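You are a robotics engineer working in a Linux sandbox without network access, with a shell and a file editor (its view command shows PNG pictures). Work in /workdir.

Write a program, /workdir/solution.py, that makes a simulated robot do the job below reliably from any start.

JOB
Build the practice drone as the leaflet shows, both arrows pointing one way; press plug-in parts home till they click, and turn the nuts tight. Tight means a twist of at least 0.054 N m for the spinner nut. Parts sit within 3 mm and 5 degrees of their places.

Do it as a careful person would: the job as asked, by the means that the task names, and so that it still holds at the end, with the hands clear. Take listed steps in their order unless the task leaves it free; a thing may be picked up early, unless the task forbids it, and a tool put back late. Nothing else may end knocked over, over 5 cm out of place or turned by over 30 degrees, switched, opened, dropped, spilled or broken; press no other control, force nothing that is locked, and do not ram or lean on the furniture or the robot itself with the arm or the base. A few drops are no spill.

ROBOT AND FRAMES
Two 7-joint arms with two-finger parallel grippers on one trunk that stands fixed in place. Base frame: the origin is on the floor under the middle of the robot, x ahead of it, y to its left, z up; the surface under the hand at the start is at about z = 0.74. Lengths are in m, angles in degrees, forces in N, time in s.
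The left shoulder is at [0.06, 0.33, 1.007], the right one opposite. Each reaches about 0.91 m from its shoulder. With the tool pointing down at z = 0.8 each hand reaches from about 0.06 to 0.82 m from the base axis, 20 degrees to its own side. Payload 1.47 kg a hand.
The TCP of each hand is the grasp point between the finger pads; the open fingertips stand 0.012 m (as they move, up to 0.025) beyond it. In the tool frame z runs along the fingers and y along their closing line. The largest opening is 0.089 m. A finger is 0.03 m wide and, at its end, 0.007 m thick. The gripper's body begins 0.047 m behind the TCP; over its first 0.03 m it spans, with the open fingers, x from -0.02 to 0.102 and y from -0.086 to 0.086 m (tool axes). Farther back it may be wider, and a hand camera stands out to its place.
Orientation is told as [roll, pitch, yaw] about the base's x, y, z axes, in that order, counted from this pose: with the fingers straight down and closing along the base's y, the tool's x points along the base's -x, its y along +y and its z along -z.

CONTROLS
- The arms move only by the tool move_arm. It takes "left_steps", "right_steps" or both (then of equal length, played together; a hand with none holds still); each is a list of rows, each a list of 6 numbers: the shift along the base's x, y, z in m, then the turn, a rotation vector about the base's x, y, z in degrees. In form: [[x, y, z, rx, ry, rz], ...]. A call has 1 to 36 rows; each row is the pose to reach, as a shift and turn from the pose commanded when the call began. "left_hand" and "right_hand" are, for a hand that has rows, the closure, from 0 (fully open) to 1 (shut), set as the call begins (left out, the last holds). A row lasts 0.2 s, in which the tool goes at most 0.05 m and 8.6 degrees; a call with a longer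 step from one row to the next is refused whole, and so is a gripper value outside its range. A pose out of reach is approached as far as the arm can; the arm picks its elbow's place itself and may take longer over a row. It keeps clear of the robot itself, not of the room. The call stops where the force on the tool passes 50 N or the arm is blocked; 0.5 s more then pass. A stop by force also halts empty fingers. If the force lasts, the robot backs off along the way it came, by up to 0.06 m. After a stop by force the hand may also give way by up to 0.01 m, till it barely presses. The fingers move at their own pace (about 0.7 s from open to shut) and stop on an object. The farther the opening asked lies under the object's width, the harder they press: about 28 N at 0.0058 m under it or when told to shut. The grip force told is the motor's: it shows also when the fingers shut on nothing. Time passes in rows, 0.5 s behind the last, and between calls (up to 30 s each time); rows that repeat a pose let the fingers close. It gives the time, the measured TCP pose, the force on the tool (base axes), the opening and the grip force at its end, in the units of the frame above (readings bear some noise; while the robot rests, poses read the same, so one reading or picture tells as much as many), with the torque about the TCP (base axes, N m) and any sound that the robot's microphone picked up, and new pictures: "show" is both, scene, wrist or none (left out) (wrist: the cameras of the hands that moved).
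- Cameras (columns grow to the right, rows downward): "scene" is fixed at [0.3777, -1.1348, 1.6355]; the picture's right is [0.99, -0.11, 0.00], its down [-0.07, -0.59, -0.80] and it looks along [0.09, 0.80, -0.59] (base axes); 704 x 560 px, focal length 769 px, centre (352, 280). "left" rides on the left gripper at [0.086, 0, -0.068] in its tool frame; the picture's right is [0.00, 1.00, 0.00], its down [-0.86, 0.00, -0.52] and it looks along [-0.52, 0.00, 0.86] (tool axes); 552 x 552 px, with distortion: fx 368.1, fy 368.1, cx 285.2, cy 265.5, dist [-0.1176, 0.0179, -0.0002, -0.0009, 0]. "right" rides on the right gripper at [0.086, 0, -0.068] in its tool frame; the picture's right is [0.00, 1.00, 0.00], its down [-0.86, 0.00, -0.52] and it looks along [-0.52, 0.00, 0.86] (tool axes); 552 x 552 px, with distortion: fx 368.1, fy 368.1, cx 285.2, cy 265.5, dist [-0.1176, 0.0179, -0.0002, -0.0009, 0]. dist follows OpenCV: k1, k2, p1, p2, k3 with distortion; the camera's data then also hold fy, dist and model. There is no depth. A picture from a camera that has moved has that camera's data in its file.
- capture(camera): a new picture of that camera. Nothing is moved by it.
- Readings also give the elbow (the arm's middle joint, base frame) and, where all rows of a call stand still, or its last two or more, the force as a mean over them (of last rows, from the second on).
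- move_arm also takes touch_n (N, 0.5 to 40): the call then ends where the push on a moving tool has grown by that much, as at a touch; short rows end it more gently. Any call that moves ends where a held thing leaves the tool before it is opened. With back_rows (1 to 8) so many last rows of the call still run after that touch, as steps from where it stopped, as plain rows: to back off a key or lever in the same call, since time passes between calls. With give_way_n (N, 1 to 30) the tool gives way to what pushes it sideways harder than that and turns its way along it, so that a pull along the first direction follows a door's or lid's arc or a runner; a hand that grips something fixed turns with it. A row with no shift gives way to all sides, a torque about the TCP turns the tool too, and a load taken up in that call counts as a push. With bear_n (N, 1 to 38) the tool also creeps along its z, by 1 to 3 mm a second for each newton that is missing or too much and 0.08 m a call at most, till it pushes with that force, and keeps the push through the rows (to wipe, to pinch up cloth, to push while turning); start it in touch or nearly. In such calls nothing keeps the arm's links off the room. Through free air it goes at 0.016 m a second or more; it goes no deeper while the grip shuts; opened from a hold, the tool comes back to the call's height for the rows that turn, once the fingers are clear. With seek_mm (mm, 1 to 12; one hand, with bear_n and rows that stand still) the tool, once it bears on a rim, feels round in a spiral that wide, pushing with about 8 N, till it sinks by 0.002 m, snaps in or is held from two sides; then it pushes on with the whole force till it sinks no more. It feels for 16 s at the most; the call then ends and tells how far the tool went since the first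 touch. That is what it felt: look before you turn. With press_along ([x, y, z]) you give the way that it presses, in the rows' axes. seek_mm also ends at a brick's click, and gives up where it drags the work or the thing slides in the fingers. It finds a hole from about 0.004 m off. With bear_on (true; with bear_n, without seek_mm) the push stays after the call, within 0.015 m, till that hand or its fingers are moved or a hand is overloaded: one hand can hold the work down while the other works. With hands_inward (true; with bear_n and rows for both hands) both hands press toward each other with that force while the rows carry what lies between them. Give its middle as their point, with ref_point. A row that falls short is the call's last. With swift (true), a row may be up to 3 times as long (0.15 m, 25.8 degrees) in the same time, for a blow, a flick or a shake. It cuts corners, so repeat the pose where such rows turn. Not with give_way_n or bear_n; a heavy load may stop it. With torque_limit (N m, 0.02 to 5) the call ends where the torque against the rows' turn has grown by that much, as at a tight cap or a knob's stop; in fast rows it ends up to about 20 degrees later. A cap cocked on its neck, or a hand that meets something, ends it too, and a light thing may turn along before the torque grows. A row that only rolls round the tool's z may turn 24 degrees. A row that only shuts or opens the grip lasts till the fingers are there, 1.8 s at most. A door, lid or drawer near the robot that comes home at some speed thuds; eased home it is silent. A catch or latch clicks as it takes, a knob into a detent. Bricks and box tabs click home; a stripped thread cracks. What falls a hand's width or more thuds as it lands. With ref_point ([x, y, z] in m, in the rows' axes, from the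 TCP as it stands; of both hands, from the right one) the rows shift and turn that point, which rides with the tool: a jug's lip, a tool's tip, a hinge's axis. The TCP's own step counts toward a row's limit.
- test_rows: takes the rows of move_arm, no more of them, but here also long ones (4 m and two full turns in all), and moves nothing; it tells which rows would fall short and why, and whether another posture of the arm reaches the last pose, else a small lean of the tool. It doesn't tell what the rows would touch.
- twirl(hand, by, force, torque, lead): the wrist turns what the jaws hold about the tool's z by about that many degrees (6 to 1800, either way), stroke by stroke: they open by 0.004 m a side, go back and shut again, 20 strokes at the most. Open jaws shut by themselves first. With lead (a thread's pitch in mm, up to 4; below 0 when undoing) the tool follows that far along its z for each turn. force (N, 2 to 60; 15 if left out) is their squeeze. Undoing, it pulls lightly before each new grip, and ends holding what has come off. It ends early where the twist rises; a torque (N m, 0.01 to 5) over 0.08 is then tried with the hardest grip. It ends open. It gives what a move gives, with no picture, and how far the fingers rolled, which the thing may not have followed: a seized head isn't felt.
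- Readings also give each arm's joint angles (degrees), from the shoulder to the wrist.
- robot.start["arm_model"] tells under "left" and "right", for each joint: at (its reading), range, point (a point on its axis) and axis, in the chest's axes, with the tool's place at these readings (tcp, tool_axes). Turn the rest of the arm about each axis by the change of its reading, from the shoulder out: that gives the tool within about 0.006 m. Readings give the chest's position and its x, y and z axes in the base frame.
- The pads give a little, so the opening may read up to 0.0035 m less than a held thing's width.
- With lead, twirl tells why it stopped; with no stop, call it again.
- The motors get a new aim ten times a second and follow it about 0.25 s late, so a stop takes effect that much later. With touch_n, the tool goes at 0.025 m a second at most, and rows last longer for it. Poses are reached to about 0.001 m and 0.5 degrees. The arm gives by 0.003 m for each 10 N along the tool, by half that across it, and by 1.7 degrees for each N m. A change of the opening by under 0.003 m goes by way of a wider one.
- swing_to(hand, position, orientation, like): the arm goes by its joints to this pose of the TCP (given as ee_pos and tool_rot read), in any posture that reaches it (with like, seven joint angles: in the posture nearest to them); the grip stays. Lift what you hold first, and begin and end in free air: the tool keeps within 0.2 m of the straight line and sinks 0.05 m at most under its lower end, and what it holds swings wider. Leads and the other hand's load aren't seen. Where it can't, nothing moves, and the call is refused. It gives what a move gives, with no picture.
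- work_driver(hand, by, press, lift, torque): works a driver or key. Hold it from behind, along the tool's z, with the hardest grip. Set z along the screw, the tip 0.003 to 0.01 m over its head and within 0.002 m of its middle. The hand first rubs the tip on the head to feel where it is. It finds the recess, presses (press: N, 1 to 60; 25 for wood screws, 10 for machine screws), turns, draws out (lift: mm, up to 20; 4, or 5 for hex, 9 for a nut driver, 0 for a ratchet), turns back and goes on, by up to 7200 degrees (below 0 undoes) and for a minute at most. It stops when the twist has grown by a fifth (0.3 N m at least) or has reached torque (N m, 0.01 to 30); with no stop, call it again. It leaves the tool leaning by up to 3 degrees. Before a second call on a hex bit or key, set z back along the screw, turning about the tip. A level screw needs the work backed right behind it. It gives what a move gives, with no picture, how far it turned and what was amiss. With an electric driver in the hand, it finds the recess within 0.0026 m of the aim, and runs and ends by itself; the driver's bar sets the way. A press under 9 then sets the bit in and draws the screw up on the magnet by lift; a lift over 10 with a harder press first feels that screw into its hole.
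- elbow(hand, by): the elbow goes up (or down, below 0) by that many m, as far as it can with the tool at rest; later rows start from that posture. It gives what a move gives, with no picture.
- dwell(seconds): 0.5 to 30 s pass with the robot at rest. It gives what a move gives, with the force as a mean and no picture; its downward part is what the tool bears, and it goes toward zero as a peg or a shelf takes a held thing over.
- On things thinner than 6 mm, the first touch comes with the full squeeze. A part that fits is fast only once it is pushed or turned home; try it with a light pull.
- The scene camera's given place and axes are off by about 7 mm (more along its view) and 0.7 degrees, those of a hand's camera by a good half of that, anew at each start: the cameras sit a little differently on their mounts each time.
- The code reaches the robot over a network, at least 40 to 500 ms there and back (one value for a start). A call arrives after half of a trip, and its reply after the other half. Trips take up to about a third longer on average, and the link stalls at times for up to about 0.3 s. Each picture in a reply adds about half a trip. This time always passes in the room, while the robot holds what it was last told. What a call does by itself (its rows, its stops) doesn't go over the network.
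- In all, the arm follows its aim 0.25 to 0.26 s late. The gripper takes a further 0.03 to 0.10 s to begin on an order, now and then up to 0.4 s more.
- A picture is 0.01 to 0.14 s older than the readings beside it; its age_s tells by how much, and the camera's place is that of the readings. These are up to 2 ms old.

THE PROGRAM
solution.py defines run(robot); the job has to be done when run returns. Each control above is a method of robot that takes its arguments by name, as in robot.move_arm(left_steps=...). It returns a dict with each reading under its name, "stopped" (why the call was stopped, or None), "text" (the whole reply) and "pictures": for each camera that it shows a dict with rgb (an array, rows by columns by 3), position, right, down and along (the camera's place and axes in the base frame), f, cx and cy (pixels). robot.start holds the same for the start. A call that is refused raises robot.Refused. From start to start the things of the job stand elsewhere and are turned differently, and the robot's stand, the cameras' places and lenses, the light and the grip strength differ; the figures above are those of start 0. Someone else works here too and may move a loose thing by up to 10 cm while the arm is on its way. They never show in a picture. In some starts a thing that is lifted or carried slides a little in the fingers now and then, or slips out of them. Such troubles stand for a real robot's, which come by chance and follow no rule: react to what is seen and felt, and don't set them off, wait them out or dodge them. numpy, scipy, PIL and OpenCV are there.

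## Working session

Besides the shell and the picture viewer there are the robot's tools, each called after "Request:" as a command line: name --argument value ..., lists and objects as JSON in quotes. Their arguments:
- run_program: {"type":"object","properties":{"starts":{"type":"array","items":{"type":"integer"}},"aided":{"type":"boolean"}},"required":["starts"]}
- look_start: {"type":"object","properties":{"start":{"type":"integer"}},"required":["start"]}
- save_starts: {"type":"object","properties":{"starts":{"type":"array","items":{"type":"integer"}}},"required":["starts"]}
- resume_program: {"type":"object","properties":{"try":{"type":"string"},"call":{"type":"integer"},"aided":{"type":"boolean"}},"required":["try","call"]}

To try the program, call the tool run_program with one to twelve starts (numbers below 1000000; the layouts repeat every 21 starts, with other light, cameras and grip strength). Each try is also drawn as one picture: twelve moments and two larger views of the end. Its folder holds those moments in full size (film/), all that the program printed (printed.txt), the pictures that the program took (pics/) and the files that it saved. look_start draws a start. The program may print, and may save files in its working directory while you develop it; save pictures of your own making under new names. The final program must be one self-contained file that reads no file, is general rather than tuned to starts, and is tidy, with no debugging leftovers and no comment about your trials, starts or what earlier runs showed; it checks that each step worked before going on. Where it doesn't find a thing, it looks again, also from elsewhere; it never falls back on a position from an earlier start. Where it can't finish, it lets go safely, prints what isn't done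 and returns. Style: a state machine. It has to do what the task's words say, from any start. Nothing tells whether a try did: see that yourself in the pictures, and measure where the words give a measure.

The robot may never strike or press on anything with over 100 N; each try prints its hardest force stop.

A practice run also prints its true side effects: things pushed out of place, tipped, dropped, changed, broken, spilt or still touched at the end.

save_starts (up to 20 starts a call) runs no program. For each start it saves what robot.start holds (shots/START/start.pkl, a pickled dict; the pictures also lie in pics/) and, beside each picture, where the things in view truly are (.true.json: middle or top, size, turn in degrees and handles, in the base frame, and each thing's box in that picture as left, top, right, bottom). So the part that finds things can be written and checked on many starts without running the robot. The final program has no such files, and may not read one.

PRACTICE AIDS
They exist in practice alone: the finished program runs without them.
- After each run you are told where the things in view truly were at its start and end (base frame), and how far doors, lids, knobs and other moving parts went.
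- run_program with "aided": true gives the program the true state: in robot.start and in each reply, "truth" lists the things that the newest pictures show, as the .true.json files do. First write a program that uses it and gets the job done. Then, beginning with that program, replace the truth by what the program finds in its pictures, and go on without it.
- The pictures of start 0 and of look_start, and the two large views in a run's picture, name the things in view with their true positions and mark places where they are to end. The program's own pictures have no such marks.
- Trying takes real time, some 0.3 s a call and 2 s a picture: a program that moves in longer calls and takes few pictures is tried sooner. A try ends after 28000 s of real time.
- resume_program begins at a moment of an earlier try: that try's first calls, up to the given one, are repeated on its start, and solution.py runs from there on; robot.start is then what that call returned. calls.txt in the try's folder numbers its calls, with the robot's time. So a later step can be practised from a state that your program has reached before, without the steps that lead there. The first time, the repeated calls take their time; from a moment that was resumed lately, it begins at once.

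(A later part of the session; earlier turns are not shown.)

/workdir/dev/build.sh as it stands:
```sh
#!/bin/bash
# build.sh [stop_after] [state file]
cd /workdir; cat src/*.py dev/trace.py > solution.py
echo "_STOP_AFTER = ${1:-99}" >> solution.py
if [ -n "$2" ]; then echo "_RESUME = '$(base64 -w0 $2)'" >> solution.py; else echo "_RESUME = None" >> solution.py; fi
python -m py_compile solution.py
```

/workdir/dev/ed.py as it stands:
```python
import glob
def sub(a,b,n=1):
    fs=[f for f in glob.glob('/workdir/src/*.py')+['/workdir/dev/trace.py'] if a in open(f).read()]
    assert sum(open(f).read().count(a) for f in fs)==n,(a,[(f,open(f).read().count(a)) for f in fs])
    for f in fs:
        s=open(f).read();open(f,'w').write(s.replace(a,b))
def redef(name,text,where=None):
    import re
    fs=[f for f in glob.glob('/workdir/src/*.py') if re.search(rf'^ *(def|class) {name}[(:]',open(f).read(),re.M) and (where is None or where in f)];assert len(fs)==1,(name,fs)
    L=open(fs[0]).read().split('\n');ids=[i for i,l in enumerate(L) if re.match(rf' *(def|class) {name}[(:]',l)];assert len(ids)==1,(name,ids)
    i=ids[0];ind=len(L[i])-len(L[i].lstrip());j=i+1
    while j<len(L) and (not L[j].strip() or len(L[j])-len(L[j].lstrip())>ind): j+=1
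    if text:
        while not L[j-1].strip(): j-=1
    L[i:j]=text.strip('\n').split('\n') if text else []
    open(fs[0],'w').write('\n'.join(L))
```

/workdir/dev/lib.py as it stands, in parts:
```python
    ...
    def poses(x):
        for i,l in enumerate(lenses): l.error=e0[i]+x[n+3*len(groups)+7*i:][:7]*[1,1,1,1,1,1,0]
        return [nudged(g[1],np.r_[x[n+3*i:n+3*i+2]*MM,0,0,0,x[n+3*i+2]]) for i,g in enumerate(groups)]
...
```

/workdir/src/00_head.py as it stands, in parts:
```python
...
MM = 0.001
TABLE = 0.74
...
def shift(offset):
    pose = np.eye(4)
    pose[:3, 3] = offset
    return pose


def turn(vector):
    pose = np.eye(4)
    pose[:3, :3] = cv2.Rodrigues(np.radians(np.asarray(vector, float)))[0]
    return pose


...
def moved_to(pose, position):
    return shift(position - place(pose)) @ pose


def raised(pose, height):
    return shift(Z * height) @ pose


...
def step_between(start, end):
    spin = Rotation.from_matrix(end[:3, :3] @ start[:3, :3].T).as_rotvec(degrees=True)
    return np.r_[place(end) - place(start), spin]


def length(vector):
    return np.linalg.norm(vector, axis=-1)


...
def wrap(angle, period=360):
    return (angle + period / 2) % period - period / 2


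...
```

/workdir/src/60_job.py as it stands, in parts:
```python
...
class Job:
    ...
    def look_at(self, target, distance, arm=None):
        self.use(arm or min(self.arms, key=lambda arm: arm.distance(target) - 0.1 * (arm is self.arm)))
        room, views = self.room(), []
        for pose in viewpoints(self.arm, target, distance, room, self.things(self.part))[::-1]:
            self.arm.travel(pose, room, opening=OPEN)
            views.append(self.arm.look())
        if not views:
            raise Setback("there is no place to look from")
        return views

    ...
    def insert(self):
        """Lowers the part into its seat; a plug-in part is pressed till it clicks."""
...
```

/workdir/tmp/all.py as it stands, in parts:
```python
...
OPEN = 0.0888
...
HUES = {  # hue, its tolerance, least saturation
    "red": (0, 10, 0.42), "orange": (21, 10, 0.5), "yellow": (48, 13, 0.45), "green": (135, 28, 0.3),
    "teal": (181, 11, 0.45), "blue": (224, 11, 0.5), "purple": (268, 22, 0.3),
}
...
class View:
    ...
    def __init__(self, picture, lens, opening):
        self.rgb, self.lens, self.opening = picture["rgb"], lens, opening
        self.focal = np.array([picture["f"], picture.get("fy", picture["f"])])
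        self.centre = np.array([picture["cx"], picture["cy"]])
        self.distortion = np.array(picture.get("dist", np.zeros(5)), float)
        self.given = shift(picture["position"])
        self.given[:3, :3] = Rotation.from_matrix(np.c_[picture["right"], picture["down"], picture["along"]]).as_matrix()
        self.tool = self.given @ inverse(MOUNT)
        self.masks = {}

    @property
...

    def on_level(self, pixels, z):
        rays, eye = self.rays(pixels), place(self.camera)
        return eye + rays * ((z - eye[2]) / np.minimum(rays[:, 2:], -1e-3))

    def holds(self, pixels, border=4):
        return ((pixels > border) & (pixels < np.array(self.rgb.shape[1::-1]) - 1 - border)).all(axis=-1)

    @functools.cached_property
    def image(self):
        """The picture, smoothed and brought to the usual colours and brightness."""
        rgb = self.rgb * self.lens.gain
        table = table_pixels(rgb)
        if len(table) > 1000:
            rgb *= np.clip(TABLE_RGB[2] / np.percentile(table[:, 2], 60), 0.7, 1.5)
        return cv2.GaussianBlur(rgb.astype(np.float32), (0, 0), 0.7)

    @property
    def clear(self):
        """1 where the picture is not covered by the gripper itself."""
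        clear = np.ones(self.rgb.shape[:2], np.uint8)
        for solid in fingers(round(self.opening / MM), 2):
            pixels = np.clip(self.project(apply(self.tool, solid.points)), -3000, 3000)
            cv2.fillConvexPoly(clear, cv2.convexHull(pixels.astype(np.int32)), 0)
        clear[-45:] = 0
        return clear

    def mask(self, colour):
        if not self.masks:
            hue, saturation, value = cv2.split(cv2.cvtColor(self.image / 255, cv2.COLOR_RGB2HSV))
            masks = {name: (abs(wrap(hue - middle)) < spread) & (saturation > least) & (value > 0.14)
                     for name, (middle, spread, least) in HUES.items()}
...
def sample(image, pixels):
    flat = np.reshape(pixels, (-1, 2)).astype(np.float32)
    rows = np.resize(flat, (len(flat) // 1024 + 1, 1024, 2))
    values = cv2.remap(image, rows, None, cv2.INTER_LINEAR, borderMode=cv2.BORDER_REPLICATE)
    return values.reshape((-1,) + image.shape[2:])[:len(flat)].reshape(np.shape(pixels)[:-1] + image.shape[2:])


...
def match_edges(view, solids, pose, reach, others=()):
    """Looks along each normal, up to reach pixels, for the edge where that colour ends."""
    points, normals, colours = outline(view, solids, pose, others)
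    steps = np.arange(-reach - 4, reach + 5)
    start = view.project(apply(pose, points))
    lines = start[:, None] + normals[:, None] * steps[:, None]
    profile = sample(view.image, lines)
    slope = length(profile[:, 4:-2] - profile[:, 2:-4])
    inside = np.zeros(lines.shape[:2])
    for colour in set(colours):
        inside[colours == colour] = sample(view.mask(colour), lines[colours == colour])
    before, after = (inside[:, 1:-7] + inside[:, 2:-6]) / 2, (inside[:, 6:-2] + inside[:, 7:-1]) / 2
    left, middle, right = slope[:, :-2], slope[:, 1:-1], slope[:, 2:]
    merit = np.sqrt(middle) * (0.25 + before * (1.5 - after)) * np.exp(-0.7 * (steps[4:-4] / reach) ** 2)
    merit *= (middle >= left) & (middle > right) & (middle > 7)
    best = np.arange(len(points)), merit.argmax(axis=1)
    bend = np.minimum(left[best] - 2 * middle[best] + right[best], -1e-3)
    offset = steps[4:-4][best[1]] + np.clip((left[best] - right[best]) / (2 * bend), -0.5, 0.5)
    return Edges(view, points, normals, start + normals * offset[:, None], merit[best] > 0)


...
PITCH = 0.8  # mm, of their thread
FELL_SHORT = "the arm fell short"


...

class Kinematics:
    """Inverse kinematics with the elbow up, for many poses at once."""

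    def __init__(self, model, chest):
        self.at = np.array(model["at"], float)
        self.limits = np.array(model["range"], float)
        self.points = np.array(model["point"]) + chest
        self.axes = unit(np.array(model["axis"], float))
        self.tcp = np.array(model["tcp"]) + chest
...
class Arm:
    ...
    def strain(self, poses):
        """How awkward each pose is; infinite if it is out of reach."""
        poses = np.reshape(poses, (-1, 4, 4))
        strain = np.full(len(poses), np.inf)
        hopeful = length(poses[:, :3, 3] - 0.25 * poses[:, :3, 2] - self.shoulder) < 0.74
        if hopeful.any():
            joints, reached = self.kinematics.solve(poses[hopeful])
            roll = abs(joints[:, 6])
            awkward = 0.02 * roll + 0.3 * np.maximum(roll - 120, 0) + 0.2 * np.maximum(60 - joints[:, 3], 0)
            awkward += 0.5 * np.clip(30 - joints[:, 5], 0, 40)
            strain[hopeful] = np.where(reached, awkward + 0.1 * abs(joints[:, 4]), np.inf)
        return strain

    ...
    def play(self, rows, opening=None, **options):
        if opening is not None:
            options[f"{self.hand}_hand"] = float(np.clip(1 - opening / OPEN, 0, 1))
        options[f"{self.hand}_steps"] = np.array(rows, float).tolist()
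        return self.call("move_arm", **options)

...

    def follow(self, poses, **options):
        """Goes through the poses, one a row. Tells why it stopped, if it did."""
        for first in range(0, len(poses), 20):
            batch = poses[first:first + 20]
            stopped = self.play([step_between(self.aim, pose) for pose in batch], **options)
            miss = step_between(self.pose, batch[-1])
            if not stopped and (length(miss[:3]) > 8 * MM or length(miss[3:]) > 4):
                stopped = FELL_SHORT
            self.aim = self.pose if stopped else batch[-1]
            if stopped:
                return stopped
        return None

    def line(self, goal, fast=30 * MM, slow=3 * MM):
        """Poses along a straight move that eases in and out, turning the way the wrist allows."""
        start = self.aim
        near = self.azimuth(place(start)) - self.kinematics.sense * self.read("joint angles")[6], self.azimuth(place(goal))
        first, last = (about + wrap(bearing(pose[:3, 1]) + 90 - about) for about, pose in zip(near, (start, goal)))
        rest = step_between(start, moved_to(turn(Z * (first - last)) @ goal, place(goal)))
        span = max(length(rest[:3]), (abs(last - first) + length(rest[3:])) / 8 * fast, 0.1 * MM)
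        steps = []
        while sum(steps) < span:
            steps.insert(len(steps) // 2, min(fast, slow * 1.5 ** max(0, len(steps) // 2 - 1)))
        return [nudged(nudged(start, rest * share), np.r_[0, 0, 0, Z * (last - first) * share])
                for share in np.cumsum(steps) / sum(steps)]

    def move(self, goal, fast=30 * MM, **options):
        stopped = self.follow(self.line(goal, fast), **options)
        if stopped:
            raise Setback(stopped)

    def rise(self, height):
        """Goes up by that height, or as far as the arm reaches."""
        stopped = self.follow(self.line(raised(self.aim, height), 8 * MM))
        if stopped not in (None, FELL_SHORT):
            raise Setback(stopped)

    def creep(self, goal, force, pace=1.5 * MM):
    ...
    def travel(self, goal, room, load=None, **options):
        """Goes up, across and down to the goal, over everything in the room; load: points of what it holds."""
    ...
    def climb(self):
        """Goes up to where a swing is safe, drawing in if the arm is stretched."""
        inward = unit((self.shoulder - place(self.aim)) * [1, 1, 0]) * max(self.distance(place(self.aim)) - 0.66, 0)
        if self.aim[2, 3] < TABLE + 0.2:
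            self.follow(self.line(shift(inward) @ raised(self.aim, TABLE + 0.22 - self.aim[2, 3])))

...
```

```bash
cd /workdir && for s in 21 33; do awk '/^set_nut/{p=1} /^final_check/{p=0} p' runs/021_start$s/trace.txt | cut -c1-250 | sed "s/'torque': 0.08, 'lead': 0.8//; s/J=\[[^]]*\]//"; done; n=$(grep -n "fell short" runs/021_start33/trace.txt | head -1 | cut -d: -f1); sed -n "$((n-22)),$((n+16))p" runs/021_start33/trace.txt | grep -v fit/ | cut -c1-150; grep -A8 "^final_check" runs/021_start33/trace.txt | cut -c1-100;  tail -12 runs/021_start33/trace.txt | cut -c1-100
```

```text
set_nut [spinner nut] real 342
  139 307.4 r move_6  [656.7 -75.5 110.5] y29.0 t0.3 F[ 0.   0.4 -0.9] w15.6    
  140 310.5 r move_12 {'touch_n': 3} [656.  -75.5 100.7] y29.0 t0.3 F[-0.7 -0.2  1.7] w15.6    
tighten [spinner nut] real 348
  141 314.6 r twirl {'by': 900, 'force': 12, } [655.9 -75.7 100.4] y-12.1 t0.3 F[-0.5  0.5  1.2] w15.6  ['pop'] it has come off its thread and is still held {'fingers rolled': 41.0, 'strokes': 1}
  142 316.1 r move_3 {'hand': 0.73} [656.  -75.7 100.4] y-12.1 t0.3 F[ 0.4 -0.3 -0.6] w23.8    
  143 316.9 r move_1  [656.  -75.6  98.3] y-12.1 t0.2 F[ 0.4 -0.2 -0.9] w23.8    
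  144 374.3 r twirl {'by': 900, 'force': 12, } [655.8 -76.5  97.3] y-12.1 t0.1 F[ 0.   0.3 -0.1] w25.2    {'fingers rolled': 900.0, 'strokes': 7}
  145 375.6 r move_3 {'hand': 0.73} [655.8 -76.5  97.2] y-12.1 t0.1 F[-0.5  0.3 -0.1] w25.2    
  146 376.4 r move_1  [655.5 -76.5  98.7] y-12.1 t0.1 F[ 0.   0.3 -0.7] w25.2    
  147 434.2 r twirl {'by': 900, 'force': 20, } [654.7 -75.8  97.2] y-12.6 t0.4 F[ 0.3  0.2 -1. ] w25.2    {'fingers rolled': 900.0, 'strokes': 7}
  148 435.4 r move_3 {'hand': 0.73} [654.7 -75.7  97.3] y-12.6 t0.4 F[0.1 0.4 0.7] w25.2    
  149 436.2 r move_1  [655.  -76.2  98.4] y-12.6 t0.2 F[-0.2 -0.5  0.4] w25.2    
  150 468.6 r twirl {'by': 900, 'force': 20, } [654.8 -75.5  98.6] y18.6 t0.1 F[ 0.7  0.  -0.6] w24.0   the twist at the wrist rose to the torque asked for {'fingers rolled': 321.0, 'strokes': 5}
  151 469.8 r move_3 {'hand': 0.73} [654.8 -75.6  98.6] y18.6 t0.1 F[-0.6  0.6  0.2] w24.0    
  152 470.6 r move_1  [654.8 -75.6  98.6] y18.6 t0.1 F[0.5 0.5 0.2] w24.0    
press_motor [spinner nut] real 553
  153 472.3 r move_4 {'hand': 1.0} [654.8 -75.6  98.6] y18.6 t0.1 F[ 0.3  0.3 -0.1] w16.0    
  154 473.9 r move_5  [655.3 -75.8  98.6] y22.0 t0.1 F[-1.   0.8  0.1] w16.0    
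  155 475.4 r move_3 {'hand': 0.77} [655.3 -75.8  98.6] y22.0 t0.1 F[-0.6  0.2 -0.1] w20.3    
  156 476.6 r move_3 {'bear_n': 10} [656.6 -75.5  91.9] y21.9 t0.4 F[-1.9 -1.1  7.4] w20.3  ['snap']  
  157 479.2 r move_10  [655.1 -75.1 136.3] y22.0 t0.1 F[ 0.2 -0.1 -0.1] w20.3    
check [spinner nut] real 562
  158 480.1 r move_1 {'show': 'wrist'} [655.1 -75.1 136.1] y22.0 t0.1 F[-1.1  0.6 -0.7] w20.3    
     fit/track_frame 0.84 n327 d[-0.9  0.4  0. ][ 0.   0.  -0.3]
     fit/seen_at_seat 0.84 n38 d[ 0.  -0.1 -0. ][0.  0.  0.6]
## Fitted: spinner nut on the red arm
   TRUTH check [('frame', [0.55, 0.032, 0.761], 179.0, 0), ('eller', [0.654, -0.076, 0.805], 3.0, 0), ('motor', [0.654, -0.076, 0.794], 180.0, 0), ('r nut', [0.654, -0.076, 0.821], -40.0, 0)] [-1]
choose [spinner nut] real 563
set_nut [spinner nut] real 425
  180 402.4 l move_6  [631.9 115.6 108.8] y-25.4 t0.2 F[ 0.  -0.2  0. ] w15.7    
  181 405.2 l move_12 {'touch_n': 3} [631.9 115.1 100.9] y-25.4 t0.4 F[ 0.3 -0.4  0.6] w15.7  ['pop'] the force on the tool changed by as much as was asked 
tighten [spinner nut] real 432
  182 454.6 l twirl {'by': 900, 'force': 12, } [632.4 116.8  99.4] y154.5 t0.2 F[-0.8  0.3 -0.6] w24.7    {'fingers rolled': 900.0, 'strokes': 6}
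  183 455.8 l move_3 {'hand': 0.73} [632.4 116.8  99.3] y154.5 t0.2 F[ 0.  -0.2  0.7] w24.7    
  184 460.3 l move_20  [632.4 117.6  99.2] y-84.8 t0.3 F[0.7 0.8 0.2] w24.7    
  185 464.9 l move_20  [632.8 117.1  98.9] y73.9 t0.1 F[-0.2  0.8 -0.2] w24.7    
  186 468.5 l move_15  [633.1 117.4  98.8] y154.3 t0.1 F[-0.5  0.2  0.2] w24.7    
  187 517.9 l twirl {'by': 900, 'force': 20, } [632.2 117.2  97.4] y-25.9 t0.3 F[0.4 0.1 0.3] w24.7    {'fingers rolled': 900.0, 'strokes': 6}
  188 519.1 l move_3 {'hand': 0.73} [632.2 117.2  97.4] y-25.9 t0.3 F[0.  0.2 0. ] w24.7    
  189 519.8 l move_1  [631.8 117.   98.3] y-25.9 t0.2 F[-0.2  0.8 -0.1] w24.7    
  190 553.2 l twirl {'by': 900, 'force': 20, } [631.8 117.3  98.3] y-39.7 t0.4 F[-0.1 -0.3  0.2] w24.7   the twist at the wrist rose to the torque asked for {'fingers rolled': 361.0, 'strokes': 5}
  191 554.4 l move_3 {'hand': 0.73} [631.8 117.4  98.3] y-39.7 t0.4 F[ 0.2 -0.4  0.3] w23.7    
  192 555.2 l move_1  [632.1 117.4  98.6] y-39.7 t0.1 F[ 0.7 -0.3  0.1] w23.7    
press_motor [spinner nut] real 620
  193 556.7 l move_4 {'hand': 1.0} [632.  117.3  98.4] y-39.7 t0.1 F[-0.5  0.2  0.2] w16.1    
  194 557.9 l move_3  [632.1 117.4  98.4] y-37.6 t0.1 F[-0.6  0.  -1. ] w16.1    
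  195 559.3 l move_3 {'hand': 0.77} [632.1 117.5  98.4] y-37.6 t0.1 F[-0.2  0.3 -0.5] w20.2    
  196 560.5 l move_3 {'bear_n': 10} [632.6 117.3  92.8] y-37.6 t0.3 F[-3.   2.5  7.8] w20.2  ['snap']  
  197 563.0 l move_10  [631.9 117.4 136.3] y-37.7 t0.1 F[-0.5  0.4 -0.5] w20.2    
check [spinner nut] real 630
  198 563.8 l move_1 {'show': 'wrist'} [631.9 117.4 135.9] y-37.6 t0.1 F[-0.2 -0.2  0. ] w20.2    
     fit/track_frame 0.84 n389 d[-0.1  1.6  0. ][0.  0.  0.1]
     fit/seen_at_seat 0.65 n37 d[ 0.   0.2 -0.2][0.  0.  1.2]
## Fitted: spinner nut on the red arm
   TRUTH check [('frame', [0.535, 0.003, 0.761], -85.0, 0), ('eller', [0.632, 0.118, 0.805], -86.0, 0), ('motor', [0.632, 0.117, 0.794], 34.0, 0), ('r nut', [0.632, 0.117, 0.821], 77.0, 0)] [-85]
choose [spinner nut] real 631
  135 296.0 r move_11  [369.8 -11.6 101.8] y50.8 t0.1 F[ 0.8 -0.3  0.2] w16.0 J=[  1 132   0  42  -5]   
  136 298.4 r move_9  [370.8 -11.9  59. ] y50.8 t0.1 F[ 0.7 -0.3  0. ] w16.0 J=[  1 134   0  35  -5]   
set_down [spinner nut] real 334
  137 299.1 r move_1 {'show': 'wrist'} [370.8 -11.9  58.9] y50.8 t0.1 F[ 0.4 -0.5  0.6] w16.0 J=[  1 134   0  34  -5]   
  138 301.4 r move_8 {'touch_n': 2.5} [370.1 -11.6  33. ] y50.8 t0.1 F[-0.3  0.2 -0.2] w16.0 J=[ -2 134   1  30  -6]   
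  139 303.8 r move_7 {'touch_n': 2.5} [369.9 -11.9  27.3] y50.8 t0.1 F[0.3 0.5 0.7] w16.0 J=[ -2 134   1  29  -6]  the force on the tool changed by as
  140 305.2 r move_3 {'hand': 0.73} [369.9 -11.9  27.2] y50.8 t0.1 F[ 0.   0.4 -0.5] w24.9 J=[ -2 134   1  29  -6]   
  141 307.8 r move_10  [370.  -12.1  77.4] y50.8 t0.1 F[-0.2 -0.5  0.5] w24.9 J=[ -2 134   1  37  -6]   
choose [spinner nut] real 343
inspect [spinner nut] real 343
     plan fit direct=True left cost 6 lean 0 w16 from [ 362.4 -301.     0. ] y0.2 t0.0 to [631.9 115.8  69.5] y-25.4 t0.0 0.2s
  142 311.9 r move_15  [370.2 -11.8 220.4] y50.8 t0.2 F[ 0.3 -0.6 -0.2] w24.9 J=[ -1 123   0  61  -5]   
  143 314.6 r swing  [ 329.8 -600.5  310.1] y-44.8 t0.1 F[-0.7 -0.1  0. ] w24.9 J=[  0 122   0  77   0]   
  144 320.0 l move_20 {'hand': 0.0} [347.4 162.1 204.6] y-7.8 t0.4 F[ 0.5 -0.4 -0.1] w89.0 J=[ 37 144  20  64   5]   
  145 324.6 l move_20 {'hand': 0.0} [ 364.7 -301.6   95.9] y-64.0 t0.3 F[-0.7 -0.5 -0.7] w89.0 J=[ 42  48 -38  78  14]   
  146 326.1 l move_1 {'hand': 0.0} [ 364.5 -304.4   94.6] y-64.5 t0.4 F[ 0.1 -0.2 -0.4] w89.0 J=[ 42  46 -38  79  13]   
  147 326.9 l move_1 {'show': 'wrist'} [ 364.5 -304.5   94.7] y-64.5 t0.4 F[-0.5 -0.6 -0.2] w89.0 J=[ 42  46 -38  79  13]   
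  148 331.6 l move_20 {'hand': 0.0} [ 325.8 -298.9   93.4] y-7.9 t29.2 F[ 0.2  0.2 -0.6] w89.0 J=[ 24  82 -56  56  98]   
  149 332.5 l move_2 {'hand': 0.0} [ 325.9 -298.9   93.3] y-7.9 t29.2 F[ 0.  -0.3 -0.5] w89.0 J=[ 24  82 -56  56  98]   
## Trying again: the arm fell short
recover [spinner nut] real 363
  150 333.3 l move_1  [ 325.8 -298.9   93.3] y-7.9 t29.2 F[-0.4  0.   0. ] w89.0 J=[ 24  82 -56  56  98]   
  151 334.5 l move_3 {'hand': 0.04} [ 325.9 -298.9   93.3] y-7.9 t29.2 F[-0.6 -0.8 -0.1] w85.6 J=[ 24  82 -56  56  98]   
  152 337.1 l move_10  [ 325.3 -299.6  143.1] y-7.9 t29.2 F[-0.3  0.7  0.2] w85.6 J=[ 28  80 -54  60  94]   
  153 340.1 l move_12  [ 316.7 -277.9  220.4] y-7.9 t29.2 F[ 0.7 -0.3 -0.1] w85.6 J=[ 30  83 -48  65  90]   
  154 343.3 l swing  [329.3 599.9 310. ] y45.0 t0.1 F[-0.6 -0.8  0. ] w85.6 J=[  0 122   0  76   0]   
  155 348.0 l move_20 {'hand': 0.0} [524.2 214.2 258.2] y52.6 t0.1 F[0.4 0.2 1.2] w88.7 J=[ 38 111   0  68  67]   
  156 350.5 l move_10 {'hand': 0.0} [591.   84.  240.1] y55.3 t0.1 F[ 0.9  0.5 -0.3] w88.7 J=[ 41  85 -18  74  91]   
  157 351.3 l move_1 {'show': 'wrist'} [590.9  84.  240.1] y55.2 t0.1 F[ 0.3 -0.2 -0.3] w88.7 J=[ 41  85 -18  74  91]   
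  158 354.8 l move_14 {'hand': 0.0} [624.8  44.1 239.7] y25.6 t0.0 F[ 0.1 -0.5 -0.4] w88.7 J=[ 42  67 -26  82  65]   
  159 355.5 l move_1 {'show': 'wrist'} [624.8  44.1 239.8] y25.6 t0.1 F[-0.4  0.4 -0.3] w88.7 J=[ 42  68 -26  82  65]   
choose [spinner nut] real 380
inspect [spinner nut] real 381
     plan fit direct=True left cost 6 lean 0 w16 from [ 362.4 -301.     0. ] y0.2 t0.0 to [632.2 115.6  69.5] y-25.5 t0.0 0.2s
  160 361.7 l move_20 {'hand': 0.0} [ 380.5 -285.6  103.2] y-58.9 t0.1 F[-0.2 -0.2  0.5] w88.7 J=[ 48  53 -43  78  20]   
final_check [] real 631
  199 568.7 l move_20 {'hand': 0.0} [591.5  85.4 238.2] y54.0 t0.2 F[-0.3 -0.6 -0.4] w89.0 J=[-2 86 
  200 569.6 l move_2 {'hand': 0.0} [590.6  85.1 240.7] y55.5 t0.2 F[-0.7 -0.3 -0.8] w89.0 J=[-3 86  
  201 570.4 l move_1 {'show': 'wrist'} [590.3  84.9 240.3] y55.5 t0.2 F[ 0.6 -0.2  0.4] w89.0 J=[-3 
  202 573.9 l move_14 {'hand': 0.0} [624.9  46.4 239.6] y25.4 t0.2 F[-0.2 -1.2  0. ] w89.0 J=[ 2 68 
  203 574.6 l move_1 {'show': 'wrist'} [624.9  46.2 240. ] y25.4 t0.1 F[ 0.  -0.3  0.7] w89.0 J=[ 2 
     fit/track_frame 0.88 n1100 d[ 0.1 -0.2  0. ][0. 0. 0.]
     fit/seen_at_seat 0.78 n97 d[ 0.   0.  -0.3][ 0.   0.  -0.5]
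     fit/track_frame 0.88 n1101 d[0. 0. 0.][0. 0. 0.]
  201 570.4 l move_1 {'show': 'wrist'} [590.3  84.9 240.3] y55.5 t0.2 F[ 0.6 -0.2  0.4] w89.0 J=[-3 
  202 573.9 l move_14 {'hand': 0.0} [624.9  46.4 239.6] y25.4 t0.2 F[-0.2 -1.2  0. ] w89.0 J=[ 2 68 
  203 574.6 l move_1 {'show': 'wrist'} [624.9  46.2 240. ] y25.4 t0.1 F[ 0.  -0.3  0.7] w89.0 J=[ 2 
     fit/track_frame 0.88 n1100 d[ 0.1 -0.2  0. ][0. 0. 0.]
     fit/seen_at_seat 0.78 n97 d[ 0.   0.  -0.3][ 0.   0.  -0.5]
     fit/track_frame 0.88 n1101 d[0. 0. 0.][0. 0. 0.]
     fit/seen_at_seat 0.87 n244 d[-0.   0.7 -0.9][ 0.  0. -1.]
     fit/track_frame 0.88 n1101 d[ 0. -0.  0.][ 0.  0. -0.]
     fit/seen_at_seat 0.87 n45 d[-0.  -0.   0.4][ 0.   0.  -0.8]
  204 578.4 l swing  [331.1 599.9 310.1] y44.9 t0.1 F[ 0.4 -0.4  0.6] w89.0 J=[  0 122   0  76   0] 
## The drone is built.
## done 3/16 sim 578.4 real 644
```

```bash
cd /workdir && cat > tmp/e4.py <<'E'
import sys;sys.path.insert(0,'dev')
from ed import *
sub('''FELL_SHORT = "the arm fell short"
''','')
sub('''class Kinematics:''','''class FellShort(Setback):
    """The arm did not get as far as it was asked to."""


class Kinematics:''')
redef('follow','''
    def follow(self, poses, **options):
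        """Goes through the poses, one a row. Tells why it was stopped, if it was."""
        for first in range(0, len(poses), 20):
            batch = poses[first:first + 20]
            stopped = self.play([step_between(self.aim, pose) for pose in batch], **options)
            self.aim, miss = self.pose, step_between(self.pose, batch[-1])
            if stopped:
                return stopped
            if length(miss[:3]) > 8 * MM or length(miss[3:]) > 4:
                raise FellShort("the arm fell short")
            self.aim = batch[-1]
        return None
''')
redef('rise','''
    def rise(self, height):
        """Goes up by that height, or as far as the arm reaches."""
        with contextlib.suppress(FellShort):
            self.move(raised(self.aim, height), fast=8 * MM)
''')
sub('''            self.follow(self.line(shift(inward) @ raised(self.aim, TABLE + 0.22 - self.aim[2, 3])))''','''            with contextlib.suppress(FellShort):
                self.move(shift(inward) @ raised(self.aim, TABLE + 0.22 - self.aim[2, 3]))''')
sub('''            self.arm.travel(pose, room, opening=OPEN)
''','''            with contextlib.suppress(FellShort):
                self.arm.travel(pose, room, opening=OPEN)
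''')
sub('''        rest = step_between(start, moved_to(turn(Z * (first - last))''','''        if abs(wrap(last - first)) < 10:
            last = first + wrap(last - first)
        rest = step_between(start, moved_to(turn(Z * (first - last))''')
sub('''            awkward += 0.5 * np.clip(30 - joints[:, 5], 0, 40)
''','''            across = -self.side * self.kinematics.sense * joints[:, 0]
            awkward += 0.5 * np.clip(30 - joints[:, 5], 0, 40) + np.maximum(across - 65, 0)
''')
E
python tmp/e4.py; dev/build.sh
```

```text
(no output)
```

Request:
run_program --starts '[25,26,27,28,29,31,34,35,39,40,41]' --aided true

```text
start 25: the simulator could not run this start; take another

start 26: the simulator could not run this start; take another

start 27: the simulator could not run this start; take another

start 28: the simulator could not run this start; take another

start 29: the simulator could not run this start; take another

start 31: the simulator could not run this start; take another

start 34: the simulator could not run this start; take another

start 35: the simulator could not run this start; take another

start 39: the simulator could not run this start; take another

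start 40: the simulator could not run this start; take another

start 41: the simulator could not run this start; take another
```

```bash
cd /workdir; ls -d runs/02[2-9]* 2>/dev/null; ls -la runs/022_start25 2>/dev/null | head; df -h /workdir | tail -1; free -g | head -2; du -sh runs
```

```text
runs/022_start25
runs/022_start26
runs/022_start27
runs/022_start28
runs/022_start29
runs/022_start31
runs/022_start34
runs/022_start35
runs/022_start39
runs/022_start40
runs/022_start41
total 3384
drwxr-xr-x  4 agent agent    4096 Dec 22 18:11 .
drwxr-xr-x 56 agent agent    4096 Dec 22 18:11 ..
drwxr-xr-x  2 agent agent    4096 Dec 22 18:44 .link
drwxr-xr-x  2 agent agent    4096 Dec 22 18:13 pics
-rw-r--r--  1 agent agent       0 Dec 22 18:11 printed.txt
-rw-r--r--  1 agent agent   92791 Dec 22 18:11 solution.py
-rw-r--r--  1 agent agent    6112 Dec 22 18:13 trace.txt
-rw-r--r--  1 agent agent 3345191 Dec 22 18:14 views.pkl
/dev/vda        252G  3.8G   78G   5% /
               total        used        free      shared  buff/cache   available
Mem:               3           0           3           0           0           3
2.3G	runs
```

```bash
cd /workdir && for r in runs/022_*; do echo $r $(stat -c %y $r/trace.txt | cut -c12-19) $(tail -1 $r/trace.txt | cut -c1-60); done; free -m; ps aux --sort=-rss | head -5 | cut -c1-160
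```

```text
runs/022_start25 18:13:33 55 102.4 l move_1 {'show': 'wrist'} [629.3 39.6 130.4] y-
runs/022_start26 18:47:08 find antenna mast: ['0.86 [506.2 -26.1 0. ] y1.8 t0.0
runs/022_start27 18:45:54 plan fit direct=True right cost 14 lean 0 w36 from [ 36
runs/022_start28 18:47:14 plan fit direct=True left cost 24 lean 10 w36 from [ 55
runs/022_start29 18:13:04 find black propeller: ['0.79 [670.7 406.4 16. ] y6.4 t
runs/022_start31 18:46:54 find orange propeller: ['0.81 [621.9 443.7 16. ] y164.
runs/022_start34 18:47:16 plan fit direct=True right cost 21 lean 10 w36 from [ 7
runs/022_start35 18:46:29 plan fit direct=True left cost 8 lean 0 w36 from [ 477.
runs/022_start39 18:13:13 55 94.2 l move_1 {'show': 'wrist'} [626.2 139.1 130.1] y-7
runs/022_start40 18:46:31 plan fit direct=True right cost 18 lean 0 w36 from [ 43
runs/022_start41 18:47:16 plan fit direct=True right cost 18 lean 0 w36 from [711
               total        used        free      shared  buff/cache   available
Mem:            3984         311        3730          13         132        3673
Swap:              0           0           0
USER       PID %CPU %MEM    VSZ   RSS TTY      STAT START   TIME COMMAND
root         1  0.4  0.3  66596 14024 ?        S<Ll 12:49   1:30 /process_api --firecracker-init --addr 0.0.0.0:2024 --max-ws-buffer-size 32768 --block-local-co
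agent     1016  0.0  0.1   7112  4196 ?        R    18:49   0:00 ps aux --sort=-rss
agent      442  0.0  0.0   6032  3468 ?        Ss   12:49   0:00 bash /dev/fd/3
```

```bash
cd /workdir && cat > tmp/e5.py <<'E'
import sys;sys.path.insert(0,'dev')
from ed import *
sub('''        self.masks = {}
''','')
sub('''    @functools.cached_property
    def image(self):
''','''    @functools.cached_property
    def developed(self):
''')
sub('''        return cv2.GaussianBlur(rgb.astype(np.float32), (0, 0), 0.7)
''','''        return np.uint16(64 * cv2.GaussianBlur(rgb.astype(np.float32), (0, 0), 0.7))

    @property
    def image(self):
        return self.developed * np.float32(1 / 64)
''')
redef('mask','''
    @functools.cached_property
    def masks(self):
        hue, saturation, value = cv2.split(cv2.cvtColor(self.image / 255, cv2.COLOR_RGB2HSV))
        masks = {name: (abs(wrap(hue - middle)) < spread) & (saturation > least) & (value > 0.14)
                 for name, (middle, spread, least) in HUES.items()}
        masks["table"] = (abs(hue - 205) < 13) & (saturation > 0.24) & (saturation < 0.54) & (value > 0.24)
        masks["black"] = (value < 0.17) | ((value < 0.42) & (saturation < 0.24))
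        masks["grey"] = (value > 0.22) & (saturation < 0.24)
        masks["white"] = (value > 0.48) & (saturation < 0.22)
        masks["metal"] = saturation < 0.28
        return {name: np.packbits(mask, axis=1) for name, mask in masks.items()}

    def mask(self, colour):
        return np.unpackbits(self.masks[colour], axis=1, count=self.rgb.shape[1])
''')
sub("    profile = sample(view.image, lines)\n","    profile = sample(view.developed, lines) / 64\n")
E
python tmp/e5.py; OMP_NUM_THREADS=1 python dev/mem.py 022_start40; rm -rf runs/022_start2* runs/022_start3*; dev/build.sh
```

```text
start 118 109 0s | views 137 138 0s | frame 204 204 1s | ground 244 205 2s | cal 244 221 4s | find 291 222 37s | ground 291 231 38s | 
 0.8341393516030808 [ 0.53429997 -0.07341472  0.74      ] flight,0.86,433.0,-338.2,748.0 batter,0.9,696.0,-333.1,740.0 red mo,0.85,465.6,482.5,740.0 green ,0.85,642.6,466.0,740.0 blue m,0.81,377.0,139.1,740.0 yellow,0.91,760.9,103.1,740.0 orange,0.88,565.4,221.7,756.0 orange,0.81,557.2,168.4,756.0 black ,0.75,573.6,275.0,756.0 black ,0.75,581.6,328.4,756.0 antenn,0.88,610.8,-366.0,740.0 canopy,0.93,537.3,-586.6,740.0 spinne,0.8,506.5,-384.1,748.0 spinne,0.74,436.3,-388.7,748.0 spinne,0.73,350.6,-344.7,740.0 spinne,0.72,462.0,-539.7,740.0
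```

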